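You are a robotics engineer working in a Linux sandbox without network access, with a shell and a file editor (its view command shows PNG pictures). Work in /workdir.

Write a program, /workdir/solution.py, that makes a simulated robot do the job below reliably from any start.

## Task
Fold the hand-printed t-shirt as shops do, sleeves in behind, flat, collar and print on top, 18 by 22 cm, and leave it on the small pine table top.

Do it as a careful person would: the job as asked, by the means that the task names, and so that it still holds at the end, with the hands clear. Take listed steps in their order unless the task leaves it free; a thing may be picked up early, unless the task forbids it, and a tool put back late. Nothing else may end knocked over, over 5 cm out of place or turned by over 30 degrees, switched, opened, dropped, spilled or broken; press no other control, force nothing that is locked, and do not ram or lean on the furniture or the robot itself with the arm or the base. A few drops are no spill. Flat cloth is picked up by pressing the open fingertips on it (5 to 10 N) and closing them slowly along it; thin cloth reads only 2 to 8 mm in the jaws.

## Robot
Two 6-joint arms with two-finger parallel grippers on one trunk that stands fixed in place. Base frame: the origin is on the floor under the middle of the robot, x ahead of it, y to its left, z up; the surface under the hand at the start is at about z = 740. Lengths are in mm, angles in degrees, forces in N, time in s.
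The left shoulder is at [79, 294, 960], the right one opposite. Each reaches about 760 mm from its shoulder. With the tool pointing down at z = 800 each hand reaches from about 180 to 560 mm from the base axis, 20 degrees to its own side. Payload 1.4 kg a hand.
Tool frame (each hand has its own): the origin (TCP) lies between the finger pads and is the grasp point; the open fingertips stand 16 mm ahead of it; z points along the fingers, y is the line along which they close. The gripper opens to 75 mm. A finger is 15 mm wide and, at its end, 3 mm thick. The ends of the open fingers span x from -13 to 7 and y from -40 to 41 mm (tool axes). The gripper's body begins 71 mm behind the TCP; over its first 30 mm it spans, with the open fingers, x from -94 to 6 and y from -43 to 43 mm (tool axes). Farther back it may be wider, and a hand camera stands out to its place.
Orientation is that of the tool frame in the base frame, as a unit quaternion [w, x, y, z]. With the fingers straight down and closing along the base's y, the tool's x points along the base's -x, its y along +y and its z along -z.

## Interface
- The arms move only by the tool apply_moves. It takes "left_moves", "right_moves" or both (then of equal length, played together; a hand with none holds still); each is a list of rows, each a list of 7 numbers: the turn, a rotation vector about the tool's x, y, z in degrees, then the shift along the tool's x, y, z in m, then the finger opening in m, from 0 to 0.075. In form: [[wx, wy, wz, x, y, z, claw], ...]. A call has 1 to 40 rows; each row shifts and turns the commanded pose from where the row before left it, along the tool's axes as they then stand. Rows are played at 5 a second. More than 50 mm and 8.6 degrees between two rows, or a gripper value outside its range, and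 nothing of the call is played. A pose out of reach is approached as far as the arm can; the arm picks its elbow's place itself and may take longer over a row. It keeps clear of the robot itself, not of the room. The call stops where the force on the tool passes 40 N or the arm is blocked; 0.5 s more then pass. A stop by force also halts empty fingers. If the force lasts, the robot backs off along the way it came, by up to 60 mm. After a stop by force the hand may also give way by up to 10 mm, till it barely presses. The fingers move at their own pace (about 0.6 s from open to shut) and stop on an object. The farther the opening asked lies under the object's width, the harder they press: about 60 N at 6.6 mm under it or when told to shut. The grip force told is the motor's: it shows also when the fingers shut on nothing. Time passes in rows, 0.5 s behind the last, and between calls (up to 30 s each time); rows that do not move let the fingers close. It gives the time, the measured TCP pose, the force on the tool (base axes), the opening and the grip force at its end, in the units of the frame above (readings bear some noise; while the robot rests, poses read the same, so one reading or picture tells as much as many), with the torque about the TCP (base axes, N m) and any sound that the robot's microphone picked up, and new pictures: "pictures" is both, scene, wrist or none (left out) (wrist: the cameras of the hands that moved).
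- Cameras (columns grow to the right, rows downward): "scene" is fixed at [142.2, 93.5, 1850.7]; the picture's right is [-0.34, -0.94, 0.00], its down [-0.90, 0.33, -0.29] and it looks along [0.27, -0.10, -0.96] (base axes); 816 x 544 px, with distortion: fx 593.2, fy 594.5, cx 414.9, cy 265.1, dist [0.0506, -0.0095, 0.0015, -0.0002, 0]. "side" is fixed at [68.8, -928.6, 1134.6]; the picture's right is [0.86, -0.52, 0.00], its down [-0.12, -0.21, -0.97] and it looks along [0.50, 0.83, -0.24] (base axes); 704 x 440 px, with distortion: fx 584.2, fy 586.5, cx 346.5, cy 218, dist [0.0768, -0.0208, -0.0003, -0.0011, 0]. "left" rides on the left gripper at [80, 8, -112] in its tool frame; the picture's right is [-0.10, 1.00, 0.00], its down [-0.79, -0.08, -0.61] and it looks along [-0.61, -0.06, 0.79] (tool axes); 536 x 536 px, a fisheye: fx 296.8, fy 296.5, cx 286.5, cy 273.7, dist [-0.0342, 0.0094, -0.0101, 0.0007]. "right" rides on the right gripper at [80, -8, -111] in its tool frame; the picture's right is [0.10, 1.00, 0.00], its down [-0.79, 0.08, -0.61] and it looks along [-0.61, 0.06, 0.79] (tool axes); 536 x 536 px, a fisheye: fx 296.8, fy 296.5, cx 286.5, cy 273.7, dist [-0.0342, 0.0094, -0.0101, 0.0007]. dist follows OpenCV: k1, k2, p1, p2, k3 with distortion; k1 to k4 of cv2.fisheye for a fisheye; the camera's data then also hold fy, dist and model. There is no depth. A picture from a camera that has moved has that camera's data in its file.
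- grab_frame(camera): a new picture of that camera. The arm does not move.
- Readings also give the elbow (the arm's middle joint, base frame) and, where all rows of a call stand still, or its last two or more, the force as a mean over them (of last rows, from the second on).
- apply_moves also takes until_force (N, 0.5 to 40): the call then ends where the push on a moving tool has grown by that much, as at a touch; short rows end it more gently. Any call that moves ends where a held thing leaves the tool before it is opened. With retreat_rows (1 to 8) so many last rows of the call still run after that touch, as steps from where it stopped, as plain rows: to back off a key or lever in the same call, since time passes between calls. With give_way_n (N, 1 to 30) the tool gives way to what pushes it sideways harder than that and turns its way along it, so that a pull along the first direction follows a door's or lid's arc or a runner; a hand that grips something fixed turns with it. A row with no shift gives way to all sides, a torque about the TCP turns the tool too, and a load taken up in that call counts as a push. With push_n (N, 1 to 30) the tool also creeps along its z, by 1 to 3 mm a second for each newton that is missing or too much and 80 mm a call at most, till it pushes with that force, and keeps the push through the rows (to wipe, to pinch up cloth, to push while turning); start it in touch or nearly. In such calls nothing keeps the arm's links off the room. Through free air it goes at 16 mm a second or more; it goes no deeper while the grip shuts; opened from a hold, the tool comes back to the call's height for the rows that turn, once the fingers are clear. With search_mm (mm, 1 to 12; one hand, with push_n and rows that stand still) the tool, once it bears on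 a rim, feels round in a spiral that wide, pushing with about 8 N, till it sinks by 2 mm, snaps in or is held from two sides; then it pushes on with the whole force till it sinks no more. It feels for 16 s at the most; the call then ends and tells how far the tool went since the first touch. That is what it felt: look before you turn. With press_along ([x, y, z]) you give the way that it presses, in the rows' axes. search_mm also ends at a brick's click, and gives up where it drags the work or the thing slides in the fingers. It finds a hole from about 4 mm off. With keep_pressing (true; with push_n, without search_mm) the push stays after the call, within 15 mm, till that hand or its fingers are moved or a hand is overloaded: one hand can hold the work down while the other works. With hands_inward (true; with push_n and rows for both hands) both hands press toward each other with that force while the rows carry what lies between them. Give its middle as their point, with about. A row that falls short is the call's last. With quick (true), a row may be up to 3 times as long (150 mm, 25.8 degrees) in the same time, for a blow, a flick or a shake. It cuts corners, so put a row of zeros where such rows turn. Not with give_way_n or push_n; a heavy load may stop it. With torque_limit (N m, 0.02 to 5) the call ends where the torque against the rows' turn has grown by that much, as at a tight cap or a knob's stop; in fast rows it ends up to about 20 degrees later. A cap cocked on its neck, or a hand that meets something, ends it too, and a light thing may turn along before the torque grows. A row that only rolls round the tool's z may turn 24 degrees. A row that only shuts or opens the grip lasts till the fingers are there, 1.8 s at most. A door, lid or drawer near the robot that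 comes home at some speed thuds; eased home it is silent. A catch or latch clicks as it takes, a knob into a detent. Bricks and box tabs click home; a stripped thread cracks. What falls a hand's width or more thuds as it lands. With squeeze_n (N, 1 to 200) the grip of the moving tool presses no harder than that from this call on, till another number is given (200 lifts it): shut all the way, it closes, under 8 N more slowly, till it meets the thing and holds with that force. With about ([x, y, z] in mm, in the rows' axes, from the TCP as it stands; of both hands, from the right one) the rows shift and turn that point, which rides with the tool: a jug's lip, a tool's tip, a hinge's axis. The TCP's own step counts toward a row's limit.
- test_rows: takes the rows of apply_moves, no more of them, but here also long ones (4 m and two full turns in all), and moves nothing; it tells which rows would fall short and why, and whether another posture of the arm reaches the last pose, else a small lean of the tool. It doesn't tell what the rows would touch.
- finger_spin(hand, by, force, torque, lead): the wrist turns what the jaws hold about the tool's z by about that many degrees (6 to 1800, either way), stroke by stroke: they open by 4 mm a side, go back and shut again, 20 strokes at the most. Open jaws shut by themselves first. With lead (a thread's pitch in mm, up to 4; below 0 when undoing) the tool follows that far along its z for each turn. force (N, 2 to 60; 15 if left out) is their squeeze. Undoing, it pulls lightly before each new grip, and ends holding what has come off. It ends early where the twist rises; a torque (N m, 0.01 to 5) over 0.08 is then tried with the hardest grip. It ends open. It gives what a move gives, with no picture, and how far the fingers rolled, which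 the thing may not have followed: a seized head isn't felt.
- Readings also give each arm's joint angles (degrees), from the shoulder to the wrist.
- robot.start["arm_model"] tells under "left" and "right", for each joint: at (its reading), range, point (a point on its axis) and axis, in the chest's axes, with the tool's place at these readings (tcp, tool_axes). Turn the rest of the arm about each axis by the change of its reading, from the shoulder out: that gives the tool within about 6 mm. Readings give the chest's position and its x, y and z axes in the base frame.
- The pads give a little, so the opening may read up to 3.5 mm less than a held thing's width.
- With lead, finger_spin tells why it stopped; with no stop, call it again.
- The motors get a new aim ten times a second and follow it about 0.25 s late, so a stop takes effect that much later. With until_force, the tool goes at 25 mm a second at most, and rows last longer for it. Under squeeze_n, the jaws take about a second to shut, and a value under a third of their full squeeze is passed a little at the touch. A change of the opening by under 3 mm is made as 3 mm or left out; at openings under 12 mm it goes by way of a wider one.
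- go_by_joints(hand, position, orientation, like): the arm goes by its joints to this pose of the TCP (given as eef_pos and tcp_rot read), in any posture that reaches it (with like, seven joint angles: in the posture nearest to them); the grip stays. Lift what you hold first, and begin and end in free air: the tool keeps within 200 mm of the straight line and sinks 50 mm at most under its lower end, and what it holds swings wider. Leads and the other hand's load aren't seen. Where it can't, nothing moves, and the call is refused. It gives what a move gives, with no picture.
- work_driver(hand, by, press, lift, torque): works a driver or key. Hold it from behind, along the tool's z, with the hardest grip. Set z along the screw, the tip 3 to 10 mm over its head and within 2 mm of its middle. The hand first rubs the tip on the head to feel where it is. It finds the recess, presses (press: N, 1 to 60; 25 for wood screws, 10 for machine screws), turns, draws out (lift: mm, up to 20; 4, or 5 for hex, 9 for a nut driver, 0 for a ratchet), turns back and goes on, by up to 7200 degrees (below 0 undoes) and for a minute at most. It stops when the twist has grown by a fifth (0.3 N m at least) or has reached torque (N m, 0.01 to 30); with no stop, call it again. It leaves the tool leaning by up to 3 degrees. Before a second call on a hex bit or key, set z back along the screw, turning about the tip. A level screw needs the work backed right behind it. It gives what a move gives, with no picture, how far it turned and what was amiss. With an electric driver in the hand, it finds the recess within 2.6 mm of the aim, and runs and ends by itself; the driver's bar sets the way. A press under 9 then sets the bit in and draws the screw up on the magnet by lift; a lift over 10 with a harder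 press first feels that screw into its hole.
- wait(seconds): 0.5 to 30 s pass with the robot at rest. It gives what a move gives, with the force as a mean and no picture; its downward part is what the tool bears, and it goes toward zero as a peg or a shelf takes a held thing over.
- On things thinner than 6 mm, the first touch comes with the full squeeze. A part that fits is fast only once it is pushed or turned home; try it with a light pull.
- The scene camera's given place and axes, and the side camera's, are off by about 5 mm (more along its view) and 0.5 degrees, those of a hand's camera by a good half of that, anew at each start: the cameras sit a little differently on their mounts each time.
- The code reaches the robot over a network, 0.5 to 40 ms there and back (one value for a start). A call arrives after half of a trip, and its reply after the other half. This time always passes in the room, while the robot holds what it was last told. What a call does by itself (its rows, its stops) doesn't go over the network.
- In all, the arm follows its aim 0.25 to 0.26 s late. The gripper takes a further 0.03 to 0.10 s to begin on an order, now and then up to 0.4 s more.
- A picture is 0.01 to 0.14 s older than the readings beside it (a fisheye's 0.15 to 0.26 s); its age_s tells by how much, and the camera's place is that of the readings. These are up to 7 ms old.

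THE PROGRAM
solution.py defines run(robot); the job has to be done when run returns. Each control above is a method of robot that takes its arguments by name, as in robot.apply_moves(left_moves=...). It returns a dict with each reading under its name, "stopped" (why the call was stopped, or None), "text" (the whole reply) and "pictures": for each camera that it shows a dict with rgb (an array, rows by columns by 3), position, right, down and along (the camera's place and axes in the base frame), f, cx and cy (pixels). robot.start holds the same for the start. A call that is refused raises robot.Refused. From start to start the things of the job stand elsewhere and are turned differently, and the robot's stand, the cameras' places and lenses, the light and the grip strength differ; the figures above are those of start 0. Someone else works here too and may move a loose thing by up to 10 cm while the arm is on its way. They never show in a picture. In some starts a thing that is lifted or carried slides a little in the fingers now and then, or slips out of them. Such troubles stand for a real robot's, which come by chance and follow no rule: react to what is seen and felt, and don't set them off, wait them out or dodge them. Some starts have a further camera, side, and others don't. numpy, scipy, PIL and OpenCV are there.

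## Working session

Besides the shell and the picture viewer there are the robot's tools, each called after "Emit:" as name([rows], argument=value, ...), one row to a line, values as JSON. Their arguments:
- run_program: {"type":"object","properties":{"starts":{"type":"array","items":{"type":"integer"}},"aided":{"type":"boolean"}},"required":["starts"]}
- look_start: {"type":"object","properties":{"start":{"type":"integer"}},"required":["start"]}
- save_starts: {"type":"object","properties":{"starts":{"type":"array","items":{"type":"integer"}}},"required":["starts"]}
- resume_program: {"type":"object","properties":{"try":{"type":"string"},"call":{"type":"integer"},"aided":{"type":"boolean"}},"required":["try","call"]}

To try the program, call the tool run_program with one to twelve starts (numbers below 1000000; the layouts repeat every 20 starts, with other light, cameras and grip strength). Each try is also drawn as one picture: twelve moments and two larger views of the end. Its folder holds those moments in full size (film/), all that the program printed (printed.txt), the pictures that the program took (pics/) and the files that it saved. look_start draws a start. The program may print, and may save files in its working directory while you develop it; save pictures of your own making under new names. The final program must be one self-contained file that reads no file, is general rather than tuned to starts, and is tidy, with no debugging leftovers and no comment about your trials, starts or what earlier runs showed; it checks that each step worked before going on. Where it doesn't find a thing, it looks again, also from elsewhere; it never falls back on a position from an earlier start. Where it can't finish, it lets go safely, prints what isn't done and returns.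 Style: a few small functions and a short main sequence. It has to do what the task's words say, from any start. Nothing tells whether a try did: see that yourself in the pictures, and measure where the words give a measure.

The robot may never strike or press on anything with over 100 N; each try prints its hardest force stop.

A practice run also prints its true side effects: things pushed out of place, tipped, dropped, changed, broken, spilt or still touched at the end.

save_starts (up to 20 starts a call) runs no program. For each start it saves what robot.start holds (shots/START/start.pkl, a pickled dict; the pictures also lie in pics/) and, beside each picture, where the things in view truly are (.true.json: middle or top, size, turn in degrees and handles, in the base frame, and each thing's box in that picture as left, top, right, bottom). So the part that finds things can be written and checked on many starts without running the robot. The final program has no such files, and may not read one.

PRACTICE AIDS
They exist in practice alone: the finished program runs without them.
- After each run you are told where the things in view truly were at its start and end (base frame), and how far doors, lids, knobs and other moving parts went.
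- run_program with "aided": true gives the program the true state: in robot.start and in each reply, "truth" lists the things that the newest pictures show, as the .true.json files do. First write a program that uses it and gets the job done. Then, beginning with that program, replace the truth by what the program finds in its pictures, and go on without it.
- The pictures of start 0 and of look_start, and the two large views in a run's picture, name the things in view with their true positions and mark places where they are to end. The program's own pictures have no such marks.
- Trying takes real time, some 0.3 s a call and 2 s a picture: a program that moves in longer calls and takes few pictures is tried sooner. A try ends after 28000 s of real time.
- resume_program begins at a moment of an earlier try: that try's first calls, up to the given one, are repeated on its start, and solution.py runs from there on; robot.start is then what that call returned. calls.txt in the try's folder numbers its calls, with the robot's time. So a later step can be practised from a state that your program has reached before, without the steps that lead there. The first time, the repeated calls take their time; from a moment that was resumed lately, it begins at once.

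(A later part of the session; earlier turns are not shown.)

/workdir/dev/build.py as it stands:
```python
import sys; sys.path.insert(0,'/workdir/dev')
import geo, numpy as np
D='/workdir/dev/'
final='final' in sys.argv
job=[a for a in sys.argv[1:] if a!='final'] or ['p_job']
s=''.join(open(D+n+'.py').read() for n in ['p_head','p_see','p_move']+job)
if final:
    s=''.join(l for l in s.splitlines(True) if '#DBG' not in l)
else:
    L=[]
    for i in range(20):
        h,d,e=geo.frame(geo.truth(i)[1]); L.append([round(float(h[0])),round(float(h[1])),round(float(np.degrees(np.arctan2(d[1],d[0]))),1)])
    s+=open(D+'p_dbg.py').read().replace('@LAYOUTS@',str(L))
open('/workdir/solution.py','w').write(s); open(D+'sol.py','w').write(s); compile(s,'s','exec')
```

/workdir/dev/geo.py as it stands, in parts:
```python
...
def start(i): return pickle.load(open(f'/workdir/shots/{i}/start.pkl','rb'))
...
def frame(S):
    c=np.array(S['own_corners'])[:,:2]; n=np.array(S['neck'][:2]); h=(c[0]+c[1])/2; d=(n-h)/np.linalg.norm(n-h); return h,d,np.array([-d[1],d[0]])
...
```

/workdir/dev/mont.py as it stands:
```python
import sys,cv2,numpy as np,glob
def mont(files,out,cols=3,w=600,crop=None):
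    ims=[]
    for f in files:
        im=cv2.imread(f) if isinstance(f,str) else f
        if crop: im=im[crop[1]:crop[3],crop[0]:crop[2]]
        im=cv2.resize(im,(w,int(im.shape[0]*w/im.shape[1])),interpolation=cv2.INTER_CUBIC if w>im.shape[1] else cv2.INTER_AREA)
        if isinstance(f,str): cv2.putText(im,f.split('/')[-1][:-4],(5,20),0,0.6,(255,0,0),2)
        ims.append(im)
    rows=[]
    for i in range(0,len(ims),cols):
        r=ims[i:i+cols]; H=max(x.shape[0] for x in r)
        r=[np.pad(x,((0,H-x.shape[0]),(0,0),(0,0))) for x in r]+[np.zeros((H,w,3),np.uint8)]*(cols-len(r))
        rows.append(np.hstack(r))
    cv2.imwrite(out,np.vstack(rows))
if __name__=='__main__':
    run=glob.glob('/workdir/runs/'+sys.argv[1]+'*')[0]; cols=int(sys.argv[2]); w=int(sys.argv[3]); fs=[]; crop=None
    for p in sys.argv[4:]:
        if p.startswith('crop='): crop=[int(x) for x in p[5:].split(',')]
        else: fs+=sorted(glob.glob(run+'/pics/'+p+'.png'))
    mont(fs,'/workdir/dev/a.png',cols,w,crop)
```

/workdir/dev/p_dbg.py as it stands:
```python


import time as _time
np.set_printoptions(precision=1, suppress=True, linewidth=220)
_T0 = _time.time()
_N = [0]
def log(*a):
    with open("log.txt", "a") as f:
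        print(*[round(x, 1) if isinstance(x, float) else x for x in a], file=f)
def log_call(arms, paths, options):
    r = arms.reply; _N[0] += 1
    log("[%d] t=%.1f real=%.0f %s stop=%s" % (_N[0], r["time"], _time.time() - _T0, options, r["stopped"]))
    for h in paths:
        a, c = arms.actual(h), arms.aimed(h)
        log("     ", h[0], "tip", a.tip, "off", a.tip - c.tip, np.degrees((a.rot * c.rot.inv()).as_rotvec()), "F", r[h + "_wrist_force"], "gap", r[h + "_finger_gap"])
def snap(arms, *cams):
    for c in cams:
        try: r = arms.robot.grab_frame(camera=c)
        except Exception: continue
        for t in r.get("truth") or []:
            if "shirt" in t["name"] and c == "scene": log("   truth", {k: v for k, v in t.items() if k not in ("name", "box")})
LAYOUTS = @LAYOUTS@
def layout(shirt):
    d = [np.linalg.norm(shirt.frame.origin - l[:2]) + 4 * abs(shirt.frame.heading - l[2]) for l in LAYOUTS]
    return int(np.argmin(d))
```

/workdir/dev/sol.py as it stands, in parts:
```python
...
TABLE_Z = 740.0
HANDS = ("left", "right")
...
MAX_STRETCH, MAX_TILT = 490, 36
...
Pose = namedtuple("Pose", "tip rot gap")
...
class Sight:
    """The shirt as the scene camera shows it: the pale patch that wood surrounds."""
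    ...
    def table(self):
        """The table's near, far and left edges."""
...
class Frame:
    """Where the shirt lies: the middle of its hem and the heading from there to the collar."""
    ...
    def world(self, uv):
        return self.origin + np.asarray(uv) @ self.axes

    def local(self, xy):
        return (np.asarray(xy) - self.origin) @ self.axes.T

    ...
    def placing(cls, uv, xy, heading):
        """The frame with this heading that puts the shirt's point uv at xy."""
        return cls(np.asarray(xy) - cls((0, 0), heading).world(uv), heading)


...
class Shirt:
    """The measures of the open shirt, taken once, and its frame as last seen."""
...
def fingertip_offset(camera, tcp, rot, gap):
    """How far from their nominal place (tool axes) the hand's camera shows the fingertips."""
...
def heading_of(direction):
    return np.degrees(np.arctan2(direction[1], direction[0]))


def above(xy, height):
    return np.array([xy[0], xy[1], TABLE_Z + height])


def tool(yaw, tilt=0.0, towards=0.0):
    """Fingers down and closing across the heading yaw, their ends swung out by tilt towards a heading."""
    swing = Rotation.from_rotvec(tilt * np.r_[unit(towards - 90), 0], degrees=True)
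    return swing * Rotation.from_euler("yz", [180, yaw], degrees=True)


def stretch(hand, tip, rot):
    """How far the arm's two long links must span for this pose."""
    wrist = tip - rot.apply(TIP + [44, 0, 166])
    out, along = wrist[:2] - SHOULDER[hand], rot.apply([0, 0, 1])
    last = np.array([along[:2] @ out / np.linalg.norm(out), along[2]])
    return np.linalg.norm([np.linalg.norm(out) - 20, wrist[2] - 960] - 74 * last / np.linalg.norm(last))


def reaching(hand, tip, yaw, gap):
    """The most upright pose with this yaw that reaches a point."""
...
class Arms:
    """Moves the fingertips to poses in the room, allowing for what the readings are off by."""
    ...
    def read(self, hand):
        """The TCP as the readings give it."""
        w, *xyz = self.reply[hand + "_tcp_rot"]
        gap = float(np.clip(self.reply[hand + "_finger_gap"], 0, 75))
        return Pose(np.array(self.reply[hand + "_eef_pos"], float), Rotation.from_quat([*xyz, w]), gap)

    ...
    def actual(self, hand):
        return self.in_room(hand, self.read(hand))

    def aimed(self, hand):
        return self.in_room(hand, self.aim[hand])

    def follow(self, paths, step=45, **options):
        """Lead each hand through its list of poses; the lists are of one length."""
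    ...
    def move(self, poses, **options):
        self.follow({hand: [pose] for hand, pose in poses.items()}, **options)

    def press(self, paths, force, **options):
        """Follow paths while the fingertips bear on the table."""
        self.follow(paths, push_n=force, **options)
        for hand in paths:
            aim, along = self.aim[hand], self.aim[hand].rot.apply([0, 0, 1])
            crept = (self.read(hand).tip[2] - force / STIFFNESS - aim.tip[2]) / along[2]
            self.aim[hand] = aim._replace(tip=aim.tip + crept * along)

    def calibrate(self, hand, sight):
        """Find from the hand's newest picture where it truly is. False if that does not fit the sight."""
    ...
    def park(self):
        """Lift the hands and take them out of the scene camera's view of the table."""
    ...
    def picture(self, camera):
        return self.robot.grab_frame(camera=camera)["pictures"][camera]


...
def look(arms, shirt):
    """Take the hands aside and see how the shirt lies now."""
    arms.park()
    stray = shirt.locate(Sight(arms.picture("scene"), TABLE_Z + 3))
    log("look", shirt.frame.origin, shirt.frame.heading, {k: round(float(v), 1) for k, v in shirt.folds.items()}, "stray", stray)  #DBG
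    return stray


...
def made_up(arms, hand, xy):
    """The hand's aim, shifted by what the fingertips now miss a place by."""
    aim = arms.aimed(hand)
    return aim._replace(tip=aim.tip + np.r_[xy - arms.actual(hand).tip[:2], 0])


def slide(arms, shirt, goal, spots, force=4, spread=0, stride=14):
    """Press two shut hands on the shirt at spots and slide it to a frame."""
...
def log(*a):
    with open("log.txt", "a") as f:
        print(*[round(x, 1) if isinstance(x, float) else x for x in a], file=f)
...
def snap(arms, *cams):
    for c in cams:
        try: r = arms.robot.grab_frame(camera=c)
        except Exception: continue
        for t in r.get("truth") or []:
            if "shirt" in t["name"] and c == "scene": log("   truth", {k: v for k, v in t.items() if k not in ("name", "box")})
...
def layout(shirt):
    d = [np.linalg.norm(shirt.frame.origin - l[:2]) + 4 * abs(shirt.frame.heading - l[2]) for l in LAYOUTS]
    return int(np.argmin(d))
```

View /workdir/dev/a.png

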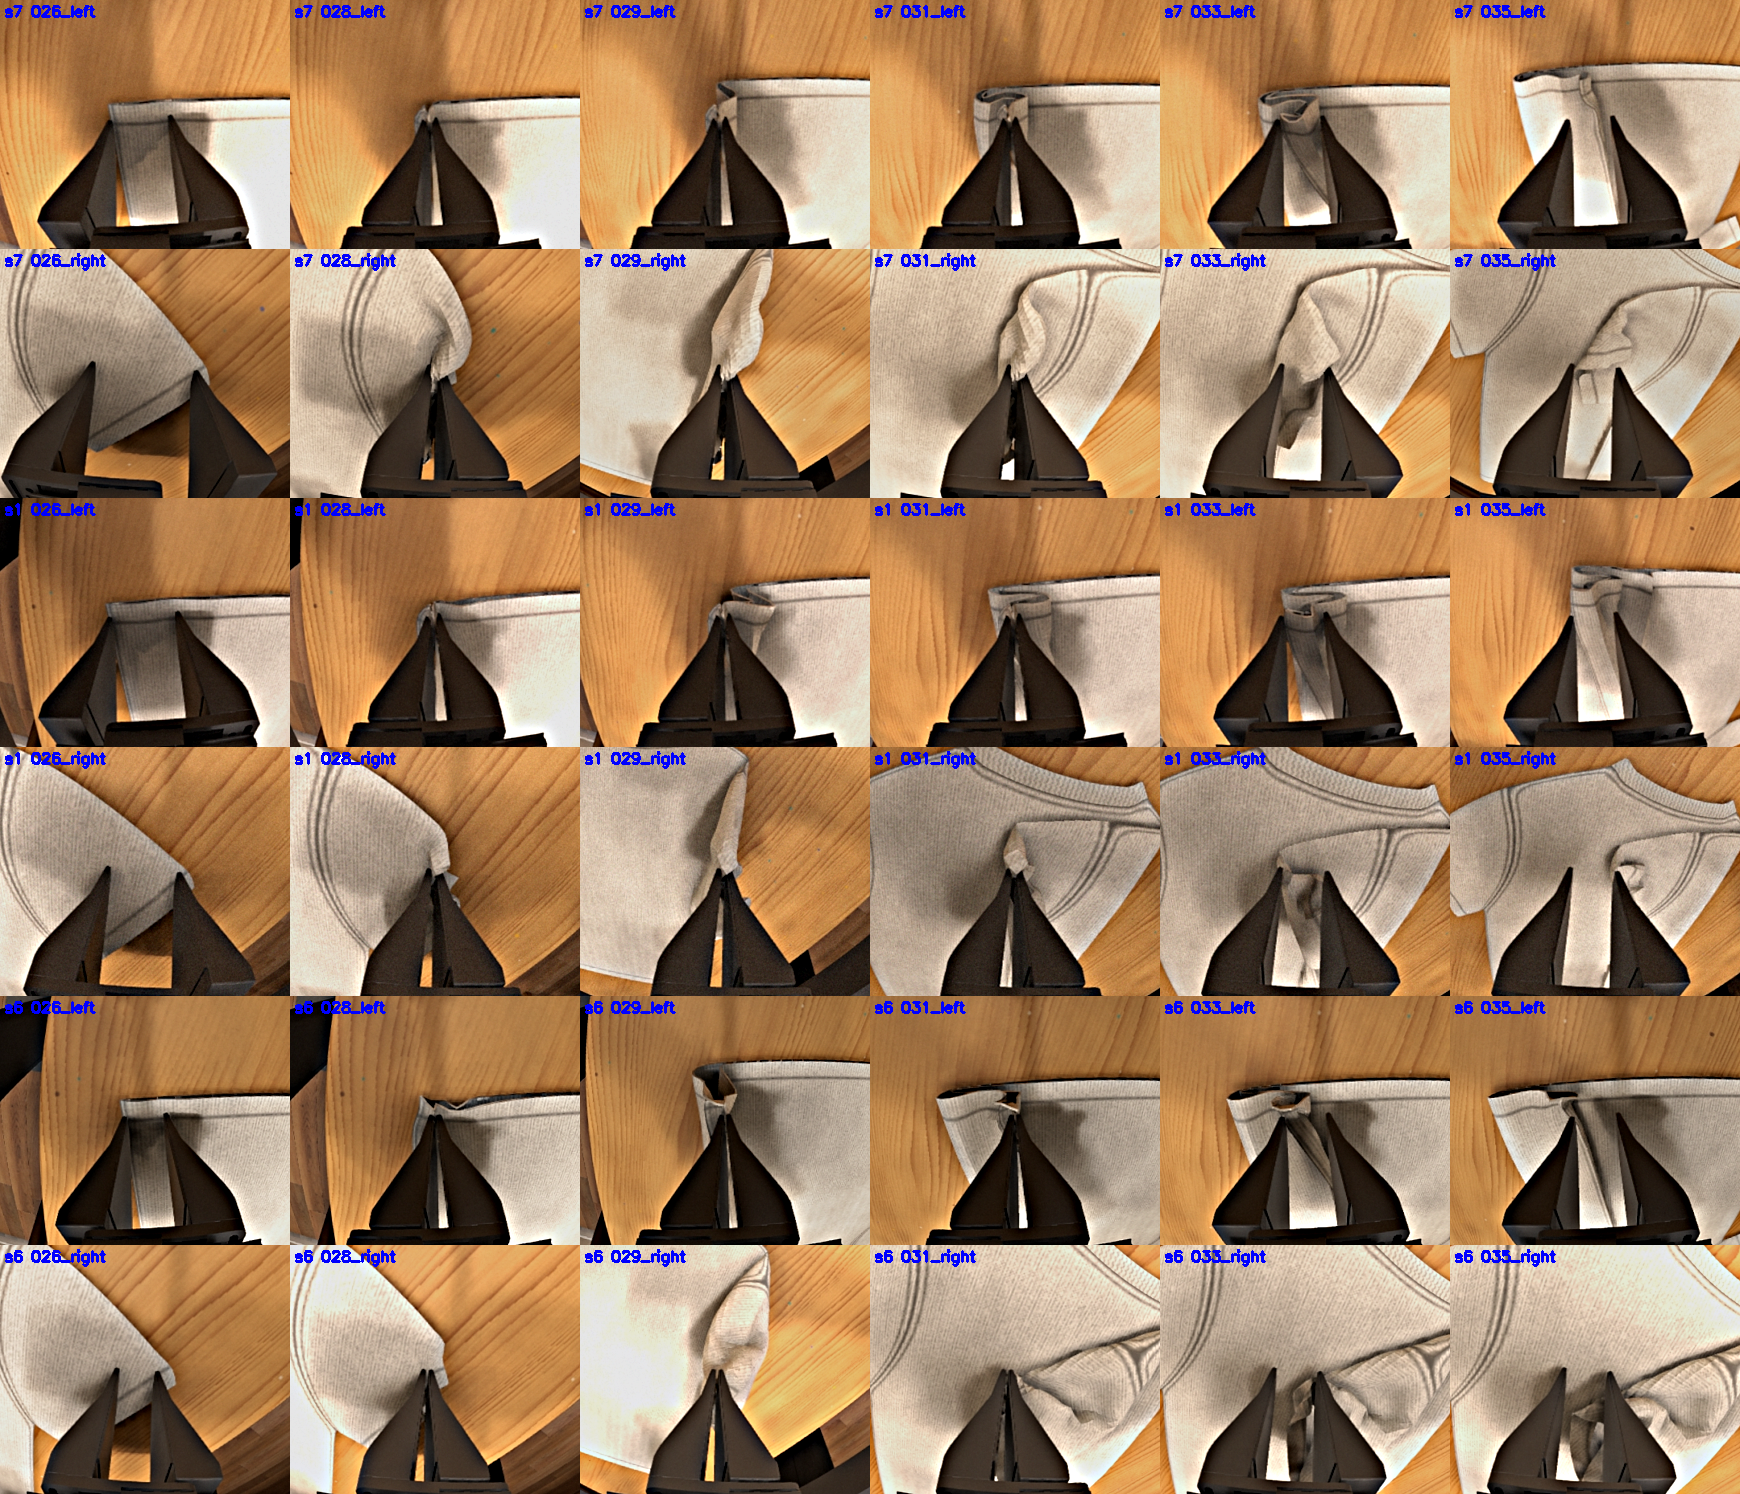

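```bash
cd /workdir; python3 dev/ends.py 007_start[167] 3,-1 4 420 220,700,-340,200; python3 - <<'E'
import cv2,glob,numpy as np
a=cv2.imread('/workdir/dev/a.png'); r=[]
for s in (7,6,1):
    f=sorted(glob.glob(f'/workdir/runs/007_start{s}/pics/*_left.png'))[-1]
    r.append(cv2.resize(cv2.imread(f)[130:300,170:400],(560,414),interpolation=cv2.INTER_CUBIC))
cv2.imwrite('/workdir/dev/a.png',np.vstack([a,np.hstack(r)]))
E
```

```text
(no output)
```

View /workdir/dev/a.png

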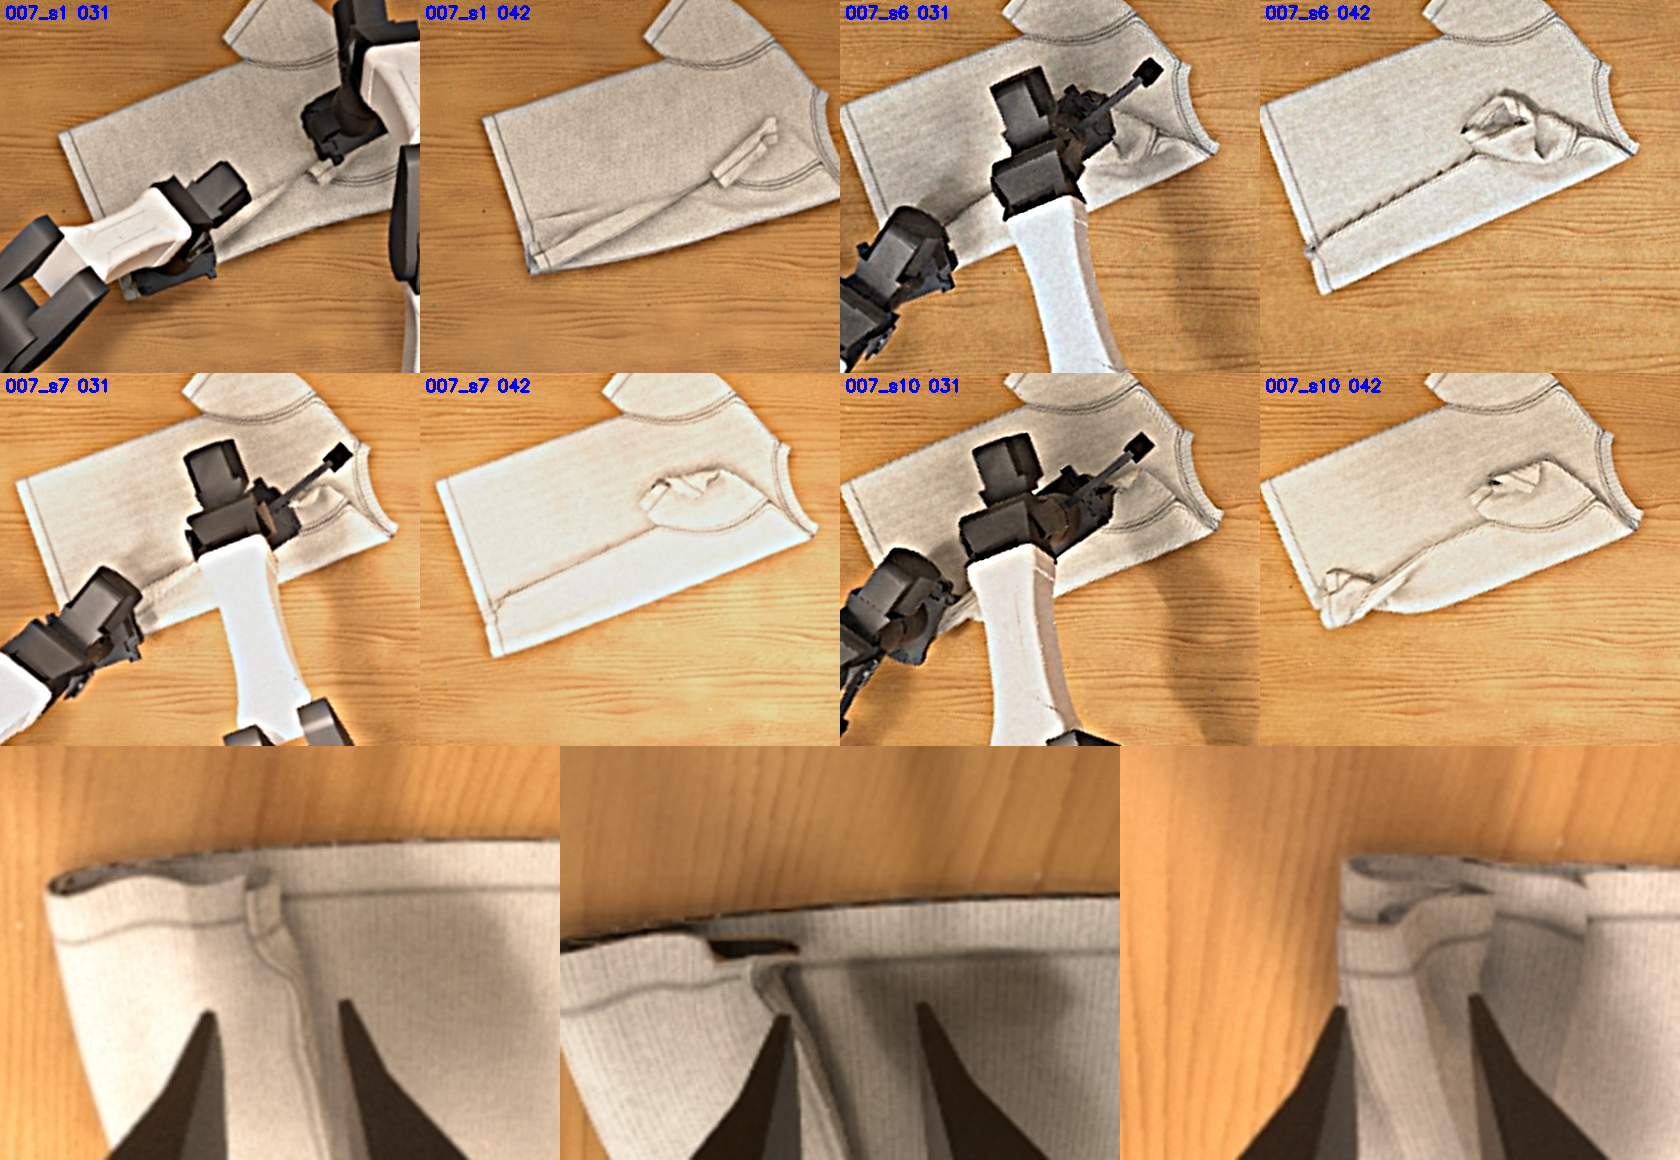

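```bash
cd /workdir; cat > dev/x2.py <<'E'

Grip = namedtuple("Grip", "edge inward opening")    # outer finger's place (u, v), way of closing, opening

def pinch(arms, shirt, grips, yaws, force=7):
    F = shirt.frame
    centre = {h: F.world(g.edge + g.inward * g.opening / 2) for h, g in grips.items()}
    rots = {}
    for h in grips:
        for tilt in sorted(range(-MAX_TILT, MAX_TILT + 1), key=abs):
            rots[h] = tool(yaws[h], tilt, yaws[h])
            if stretch(h, above(centre[h], 0), rots[h]) < MAX_STRETCH: break
        else:
            rots[h] = tool(yaws[h]); log("   no reach", h)
        log("   pinch", h, centre[h], yaws[h], tilt, stretch(h, above(centre[h], 0), rots[h]))
    def poses(height): return {h: Pose(above(centre[h], height), rots[h], g.opening) for h, g in grips.items()}
    arms.move(poses(70))
    arms.move(poses(24), step=25, pictures="wrist")
    for h in grips: arms.calibrate(h, shirt.sight)
    low = {h: made_up(arms, h, centre[h]) for h in grips}
    arms.move({h: p._replace(tip=above(p.tip, 8), rot=rots[h]) for h, p in low.items()})
    arms.press({h: [arms.aimed(h)] * 4 for h in grips}, force, pictures="wrist")
    for h in grips:
        arms.calibrate(h, shirt.sight); log("   miss", h, arms.actual(h).tip - above(centre[h], 0))
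        arms.error[h][2] += TABLE_Z + 1 - arms.actual(h).tip[2]
    arms.press({h: [arms.aimed(h)._replace(tip=arms.aimed(h).tip + np.r_[g.inward @ F.axes, 0] * g.opening / 2 * s, gap=g.opening * (1 - s))
                    for s in (0.3, 0.55, 1, 1)] for h, g in grips.items()}, force, pictures="wrist")
    return rots

def flap(arms, shirt, side, P):
    F = shirt.frame; m = np.array([1, side]); half = shirt.half
    hem = Grip(np.array([18, half - 5]) * m, np.array([0, -1.]) * m, P["op"])
    if P["hem"] == "along": hem = Grip(np.array([6, half - 9]) * m, np.array([1, 0.]), P["op"])
    if P["sleeve"] == "corner":
        d = -np.array([.246, .969]); sleeve = Grip((shirt.cuff + [2, 0] + 14 * d) * m, d * m, P["sop"])
    else:
        d = -np.array([.873, .487]); sleeve = Grip((shirt.cuff + [9, -3] + 20 * np.array([.487, -.873]) + 5 * d) * m, d * m, P["sop"])
    grips = {"left": hem, "right": sleeve}
    yaws = {}
    for h, g in grips.items():
        y = heading_of(g.inward @ F.axes) + 90
        mid = -50 if h == "left" else 50
        yaws[h] = mid + (y - mid + 90) % 180 - 90
    swing = {"left": 0, "right": side * P.get("swing", 0)}
    rots = pinch(arms, shirt, grips, yaws)
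    def arc(h, s):
        u, v = grips[h].edge + grips[h].inward * grips[h].opening; r = abs(v) - 90
        a = s * P["angle"][h == "right"]
        rad = r - P["slack"] * max(0, (a - 90) / 60)
        xy = F.world([u, side * (90 + rad * np.cos(np.radians(a)))])
        tip = above(xy, rad * np.sin(np.radians(a)) + (P["up"] * np.sin(np.radians(a)) ** .5 if a < 90 else 8 + (P["up"] - 8) * np.sin(np.radians(a)) ** 3))
        p = reaching(h, tip, yaws[h] + swing[h] * s, 0)
        if P["roll"] and (side > 0 or h == "left"):
            rot = tool(yaws[h] + swing[h] * s, P["roll"] * min(1, s * 1.3), F.heading + 90 * side)
            if stretch(h, tip, rot) < MAX_STRETCH: p = p._replace(rot=rot)
        return p
    try:
        arms.follow({h: [arc(h, s) for s in np.linspace(0, .6, 9)[1:]] for h in HANDS}, pictures="wrist")
        arms.follow({h: [arc(h, s) for s in np.linspace(.6, 1, 6)[1:]] for h in HANDS}, pictures="wrist")
    except Trouble as t: log("TROUBLE", t)
    arms.move({h: arms.aimed(h)._replace(gap=65) for h in HANDS}, pictures="wrist")
    if P["sweep"]:
        def swept(h, s):
            u, v = grips[h].edge + grips[h].inward * grips[h].opening
            v0 = F.local(arms.aimed(h).tip[:2])[1] * side; v1 = 180 - abs(grips[h].edge[1]) - 30
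            tip = above(F.world([u, side * (v0 + (v1 - v0) * s)]), P["sweep"])
            return reaching(h, tip, yaws[h] + swing[h], 65 * (1 - s) + 15 * s)
        arms.follow({h: [swept(h, s) for s in np.linspace(0, 1, 7)] for h in HANDS})
    arms.move({h: arms.aimed(h)._replace(tip=above(arms.aimed(h).tip, 75)) for h in HANDS}, pictures="wrist")
    shirt.folds[side] = 90
    look(arms, shirt)

def begin(robot):
    arms = Arms(robot)
    for h in HANDS:
        t = arms.read(h); o = fingertip_offset(robot.start["pictures"][h], t.tip, t.rot, t.gap)
        if o is not None: arms.offsets[h].append(o)
    arms.park()
    sight = Sight(arms.picture("scene"), TABLE_Z + 3); shirt = Shirt(sight)
    return arms, shirt, sight.table()

def spots(*uv): return {"left": np.array(uv[:2], float), "right": np.array(uv[2:], float)}
E
cat > dev/x2r.py <<'E'

def run(robot):
    arms, shirt, (near, far, left) = begin(robot)
    k = layout(shirt); log("layout", k, near, far, left)
    mid = shirt.frame.world([225, 0])
    base = dict(hem="across", op=30, sleeve="corner", sop=45, angle=(135, 150), slack=14, up=20, roll=0, sweep=0)
    P = base | {0: dict(), 1: dict(sweep=18), 3: dict(angle=(115, 130)), 4: dict(roll=35), 5: dict(sleeve="top", sop=32, op=24),
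                6: dict(sleeve="top", sop=32, swing=70, op=36), 7: dict(hem="along", op=28, sleeve="top", sop=40, sweep=18),
                10: dict(angle=(160, 165), roll=35, sweep=18)}[k]
    slide(arms, shirt, Frame.placing([225, 0], [np.clip(mid[0], 470, 490), np.clip(mid[1], -150, -50)], -70), spots(50, 140, 345, -150), 2)
    look(arms, shirt)
    flap(arms, shirt, -1, P)
    slide(arms, shirt, Frame.placing([225, 0], [max(320, near + 75), -120], -90), spots(25, -55, 395, -55), 2)
    look(arms, shirt)
    flap(arms, shirt, 1, P)
    snap(arms, "side", "scene")
E
python3 dev/build.py p_slide x2 x2r
```

```text
(no output)
```

Emit:
run_program(starts=[0,1,3,4,5,6,7,10], aided=true)

```text
start 0: the program ran to its end; ended at 90 s after 57 calls; force stops 0; side effects: none; picture: runs/008_start0/film.png
truly, at the start (base frame, mm): small pine table top top [520.0, -39.0, 740.0], turned -90.0 degrees; hand-printed t-shirt middle [479.0, -14.0, 742.0], its own corners (two of the hem, then the upper outer ends) [[226.0, -145.0, 742.0], [274.0, 184.0, 742.0], [629.0, 219.0, 743.0], [556.0, -280.0, 743.0]], the middle of its top edge [680.0, -43.0, 742.0], 100% lying open; red boat layer middle [345.0, -549.0, 791.0], turned -90.0 degrees
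truly, at the end (base frame, mm): small pine table top top [520.0, -39.0, 740.0], turned -90.0 degrees; hand-printed t-shirt middle [338.0, -133.0, 750.0], its own corners (two of the hem, then the upper outer ends) [[314.0, 93.0, 755.0], [362.0, 91.0, 766.0], [347.0, -245.0, 780.0], [361.0, -221.0, 759.0]], the middle of its top edge [334.0, -335.0, 742.0], 48% lying open; red boat layer middle [345.0, -549.0, 791.0], turned -90.0 degrees; green dune layer middle [389.0, -549.0, 791.0], turned -90.0 degrees; yellow sky layer middle [429.0, -549.0, 791.0], turned -90.0 degrees; blue wave layer middle [471.0, -549.0, 791.0], turned -90.0 degrees; layer stand middle [450.0, -549.0, 751.0], turned -90.0 degrees; white window layer middle [511.0, -549.0, 791.0], turned -90.0 degrees; tunnel card plinth middle [425.0, -739.0, 750.0], turned -90.0 degrees; purple cliff layer middle [555.0, -549.0, 791.0], turned -90.0 degrees

start 1: the program ran to its end; ended at 96 s after 59 calls; force stops 0; side effects: none; picture: runs/008_start1/film.png
truly, at the start (base frame, mm): small pine table top top [470.0, -139.0, 740.0], turned -90.0 degrees; hand-printed t-shirt middle [438.0, -157.0, 742.0], its own corners (two of the hem, then the upper outer ends) [[210.0, -327.0, 742.0], [204.0, 6.0, 742.0], [549.0, 97.0, 742.0], [557.0, -407.0, 742.0]], the middle of its top edge [641.0, -153.0, 742.0], 100% lying open
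truly, at the end (base frame, mm): small pine table top top [470.0, -139.0, 740.0], turned -90.0 degrees; hand-printed t-shirt middle [270.0, -132.0, 741.0], its own corners (two of the hem, then the upper outer ends) [[172.0, 82.0, 742.0], [286.0, 97.0, 755.0], [219.0, -236.0, 748.0], [150.0, -252.0, 650.0]], the middle of its top edge [317.0, -331.0, 742.0], 64% lying open; red boat layer middle [295.0, -650.0, 791.0], turned -90.0 degrees; green dune layer middle [338.0, -649.0, 791.0], turned -90.0 degrees; yellow sky layer middle [379.0, -650.0, 791.0], turned -90.0 degrees; blue wave layer middle [421.0, -650.0, 791.0], turned -90.0 degrees; layer stand middle [400.0, -650.0, 751.0], turned -90.0 degrees; white window layer middle [461.0, -649.0, 791.0], turned -90.0 degrees; purple cliff layer middle [505.0, -649.0, 791.0], turned -90.0 degrees; tunnel card plinth middle [375.0, -839.0, 750.0], turned -90.0 degrees

start 3: the program ran to its end; ended at 91 s after 58 calls; force stops 0; side effects: none; picture: runs/008_start3/film.png
truly, at the start (base frame, mm): small pine table top top [470.0, -39.0, 740.0], turned -90.0 degrees; hand-printed t-shirt middle [440.0, -80.0, 742.0], its own corners (two of the hem, then the upper outer ends) [[228.0, -271.0, 742.0], [192.0, 60.0, 742.0], [526.0, 183.0, 743.0], [582.0, -318.0, 743.0]], the middle of its top edge [642.0, -58.0, 742.0], 100% lying open
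truly, at the end (base frame, mm): small pine table top top [470.0, -39.0, 740.0], turned -90.0 degrees; hand-printed t-shirt middle [349.0, -122.0, 749.0], its own corners (two of the hem, then the upper outer ends) [[325.0, 106.0, 753.0], [372.0, 102.0, 757.0], [388.0, -229.0, 752.0], [335.0, -235.0, 766.0]], the middle of its top edge [337.0, -325.0, 742.0], 49% lying open; red boat layer middle [295.0, -549.0, 791.0], turned -90.0 degrees; green dune layer middle [339.0, -549.0, 791.0], turned -90.0 degrees; yellow sky layer middle [379.0, -549.0, 791.0], turned -90.0 degrees; blue wave layer middle [421.0, -549.0, 791.0], turned -90.0 degrees; layer stand middle [400.0, -549.0, 751.0], turned -90.0 degrees; white window layer middle [461.0, -549.0, 791.0], turned -90.0 degrees; purple cliff layer middle [505.0, -549.0, 791.0], turned -90.0 degrees; tunnel card plinth middle [375.0, -739.0, 750.0], turned -90.0 degrees

start 4: the program ran to its end; ended at 91 s after 58 calls; force stops 0; side effects: none; picture: runs/008_start4/film.png
truly, at the start (base frame, mm): small pine table top top [520.0, -89.0, 740.0], turned -90.0 degrees; hand-printed t-shirt middle [511.0, -146.0, 742.0], its own corners (two of the hem, then the upper outer ends) [[304.0, -342.0, 742.0], [259.0, -12.0, 742.0], [591.0, 119.0, 743.0], [658.0, -381.0, 742.0]], the middle of its top edge [712.0, -119.0, 742.0], 100% lying open
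truly, at the end (base frame, mm): small pine table top top [520.0, -89.0, 740.0], turned -90.0 degrees; hand-printed t-shirt middle [319.0, -131.0, 749.0], its own corners (two of the hem, then the upper outer ends) [[284.0, 78.0, 750.0], [385.0, 98.0, 754.0], [334.0, -220.0, 763.0], [247.0, -248.0, 753.0]], the middle of its top edge [328.0, -326.0, 742.0], 52% lying open; red boat layer middle [345.0, -600.0, 791.0], turned -90.0 degrees; green dune layer middle [388.0, -599.0, 791.0], turned -90.0 degrees; yellow sky layer middle [429.0, -600.0, 791.0], turned -90.0 degrees; blue wave layer middle [471.0, -600.0, 791.0], turned -90.0 degrees; layer stand middle [450.0, -600.0, 751.0], turned -90.0 degrees; white window layer middle [511.0, -599.0, 791.0], turned -90.0 degrees; purple cliff layer middle [555.0, -599.0, 791.0], turned -90.0 degrees; tunnel card plinth middle [425.0, -789.0, 750.0], turned -90.0 degrees

start 5: the program ran to its end; ended at 90 s after 58 calls; force stops 0; side effects: none; picture: runs/008_start5/film.png
truly, at the start (base frame, mm): small pine table top top [470.0, -39.0, 740.0], turned -90.0 degrees; hand-printed t-shirt middle [474.0, -1.0, 742.0], its own corners (two of the hem, then the upper outer ends) [[281.0, -211.0, 742.0], [213.0, 115.0, 742.0], [534.0, 269.0, 743.0], [638.0, -224.0, 743.0]], the middle of its top edge [673.0, 41.0, 742.0], 100% lying open
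truly, at the end (base frame, mm): small pine table top top [470.0, -39.0, 740.0], turned -90.0 degrees; hand-printed t-shirt middle [333.0, -121.0, 750.0], its own corners (two of the hem, then the upper outer ends) [[255.0, 93.0, 751.0], [372.0, 104.0, 758.0], [306.0, -222.0, 782.0], [336.0, -252.0, 759.0]], the middle of its top edge [314.0, -322.0, 742.0], 43% lying open; red boat layer middle [295.0, -549.0, 791.0], turned -90.0 degrees; green dune layer middle [339.0, -549.0, 791.0], turned -90.0 degrees; yellow sky layer middle [379.0, -549.0, 791.0], turned -90.0 degrees; blue wave layer middle [421.0, -549.0, 791.0], turned -90.0 degrees; layer stand middle [400.0, -549.0, 751.0], turned -90.0 degrees; white window layer middle [461.0, -549.0, 791.0], turned -90.0 degrees; tunnel card plinth middle [375.0, -739.0, 750.0], turned -90.0 degrees; purple cliff layer middle [505.0, -549.0, 791.0], turned -90.0 degrees

start 6: the program ran to its end; ended at 88 s after 57 calls; force stops 0; side effects: none; picture: runs/008_start6/film.png
truly, at the start (base frame, mm): small pine table top top [520.0, -39.0, 740.0], turned -90.0 degrees; hand-printed t-shirt middle [518.0, -67.0, 742.0], its own corners (two of the hem, then the upper outer ends) [[262.0, -192.0, 742.0], [318.0, 136.0, 742.0], [674.0, 162.0, 743.0], [588.0, -335.0, 743.0]], the middle of its top edge [718.0, -102.0, 742.0], 100% lying open
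truly, at the end (base frame, mm): small pine table top top [520.0, -39.0, 740.0], turned -90.0 degrees; hand-printed t-shirt middle [337.0, -114.0, 750.0], its own corners (two of the hem, then the upper outer ends) [[329.0, 119.0, 757.0], [381.0, 105.0, 764.0], [318.0, -190.0, 779.0], [372.0, -171.0, 764.0]], the middle of its top edge [324.0, -314.0, 742.0], 42% lying open; red boat layer middle [345.0, -550.0, 791.0], turned -90.0 degrees; green dune layer middle [388.0, -549.0, 791.0], turned -90.0 degrees; yellow sky layer middle [429.0, -550.0, 791.0], turned -90.0 degrees; blue wave layer middle [471.0, -550.0, 791.0], turned -90.0 degrees; layer stand middle [450.0, -550.0, 751.0], turned -90.0 degrees; white window layer middle [511.0, -549.0, 791.0], turned -90.0 degrees; tunnel card plinth middle [425.0, -739.0, 750.0], turned -90.0 degrees; purple cliff layer middle [555.0, -549.0, 791.0], turned -90.0 degrees

start 7: the program ran to its end; ended at 94 s after 60 calls; force stops 0; side effects: none; picture: runs/008_start7/film.png
truly, at the start (base frame, mm): small pine table top top [470.0, -139.0, 740.0], turned -90.0 degrees; hand-printed t-shirt middle [484.0, -85.0, 742.0], its own corners (two of the hem, then the upper outer ends) [[259.0, -259.0, 742.0], [247.0, 73.0, 742.0], [590.0, 171.0, 743.0], [608.0, -333.0, 743.0]], the middle of its top edge [687.0, -78.0, 742.0], 100% lying open
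truly, at the end (base frame, mm): small pine table top top [470.0, -139.0, 740.0], turned -90.0 degrees; hand-printed t-shirt middle [297.0, -110.0, 750.0], its own corners (two of the hem, then the upper outer ends) [[204.0, 100.0, 753.0], [247.0, 97.0, 758.0], [202.0, -199.0, 763.0], [313.0, -183.0, 753.0]], the middle of its top edge [307.0, -306.0, 742.0], 42% lying open; red boat layer middle [295.0, -650.0, 791.0], turned -90.0 degrees; green dune layer middle [338.0, -649.0, 791.0], turned -90.0 degrees; yellow sky layer middle [379.0, -650.0, 791.0], turned -90.0 degrees; blue wave layer middle [421.0, -650.0, 791.0], turned -90.0 degrees; layer stand middle [400.0, -650.0, 751.0], turned -90.0 degrees; white window layer middle [461.0, -649.0, 791.0], turned -90.0 degrees; purple cliff layer middle [505.0, -649.0, 791.0], turned -90.0 degrees; tunnel card plinth middle [375.0, -839.0, 750.0], turned -90.0 degrees

start 10: the program ran to its end; ended at 98 s after 60 calls; force stops 0; side effects: none; picture: runs/008_start10/film.png
truly, at the start (base frame, mm): small pine table top top [470.0, -89.0, 740.0], turned -90.0 degrees; hand-printed t-shirt middle [493.0, -71.0, 742.0], its own corners (two of the hem, then the upper outer ends) [[270.0, -248.0, 742.0], [254.0, 85.0, 742.0], [596.0, 187.0, 743.0], [620.0, -317.0, 743.0]], the middle of its top edge [696.0, -61.0, 742.0], 100% lying open
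truly, at the end (base frame, mm): small pine table top top [470.0, -89.0, 740.0], turned -90.0 degrees; hand-printed t-shirt middle [242.0, -227.0, 743.0], its own corners (two of the hem, then the upper outer ends) [[320.0, -3.0, 755.0], [308.0, -64.0, 759.0], [339.0, -418.0, 741.0], [147.0, -318.0, 751.0]], the middle of its top edge [153.0, -383.0, 711.0], 54% lying open; red boat layer middle [295.0, -600.0, 791.0], turned -90.0 degrees; green dune layer middle [338.0, -599.0, 791.0], turned -90.0 degrees; yellow sky layer middle [379.0, -600.0, 791.0], turned -90.0 degrees; blue wave layer middle [421.0, -600.0, 791.0], turned -90.0 degrees; layer stand middle [400.0, -600.0, 751.0], turned -90.0 degrees; white window layer middle [461.0, -599.0, 791.0], turned -90.0 degrees; purple cliff layer middle [505.0, -599.0, 791.0], turned -90.0 degrees; tunnel card plinth middle [375.0, -789.0, 750.0], turned -90.0 degrees
```

```bash
cd /workdir; python3 dev/ends.py 008 3,-1 4 430 180,700,-400,230; for s in 0 1 3 4 5 6 7 10; do echo s$s $(grep -h -E "look|TROUBLE|no reach" runs/008_start$s/log.txt | tr '\n' ';' | tr -s ' '); done
```

```text
s0 look [383.8 166.7] -68.5 {} stray 3.2;look [373.6 162.9] -67.5 {-1: 78.5} stray 4.9;look [320.1 109.5] -90.5 {-1: 77.0} stray 3.5;look [325.8 110.8] -89.7 {-1: 77.0, 1: 91.1} stray 6.1;
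s1 look [382. 70.4] -69.3 {} stray 7.0;look [386. 74.5] -70.1 {-1: 250.5} stray 31.6;look [315.9 106.8] -90.3 {-1: 250.5} stray 3.6;look [319.8 110.4] -86.5 {-1: 237.5, 1: 56.1} stray 8.4;
s3 look [389.2 128.5] -70.1 {} stray 2.8;look [376.4 124.8] -69.0 {-1: 85.3} stray 6.3;look [322.4 107.7] -90.9 {-1: 84.6} stray 7.0;look [331.9 109.1] -90.9 {-1: 82.3, 1: 87.8} stray 10.4;
s4 look [401.5 60. ] -68.0 {} stray 7.5;look [390.7 54.8] -67.4 {-1: 97.3} stray 18.5;look [319.4 102.5] -90.0 {-1: 95.1} stray 15.1;look [374.5 96.9] -91.7 {-1: 140.5, 1: 46.9} stray 14.5;
s5 look [397.9 167.9] -69.9 {} stray 3.7;look [381.9 154.4] -66.6 {-1: 57.4} stray 19.3;look [325.3 115.3] -90.5 {-1: 57.3} stray 19.9;look [319.2 119.1] -91.0 {-1: 43.3, 1: 102.1} stray 20.7;
s6 look [404.1 153. ] -68.1 {} stray 7.7;look [392.5 145.3] -66.7 {-1: 69.3} stray 8.8;look [322.5 112.6] -90.8 {-1: 72.2} stray 7.7;look [331.8 117.3] -91.4 {-1: 70.0, 1: 77.6} stray 7.2;
s7 look [398.8 125.4] -67.9 {} stray 4.6;look [383.1 102.9] -61.9 {-1: 73.8} stray 28.0;look [325.4 108.1] -91.2 {-1: 74.6} stray 29.3;look [379.6 117. ] -85.6 {-1: 194.5, 1: -24.7} stray 28.1;
s10 look [399.9 153.6] -67.7 {} stray 9.1;look [391.3 149.3] -67.1 {-1: 78.3} stray 4.8;look [328.6 111.5] -91.6 {-1: 82.5} stray 3.8;look [257.8 22.8] -95.3 {-1: 50.9, 1: 113.4} stray 23.1;
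```

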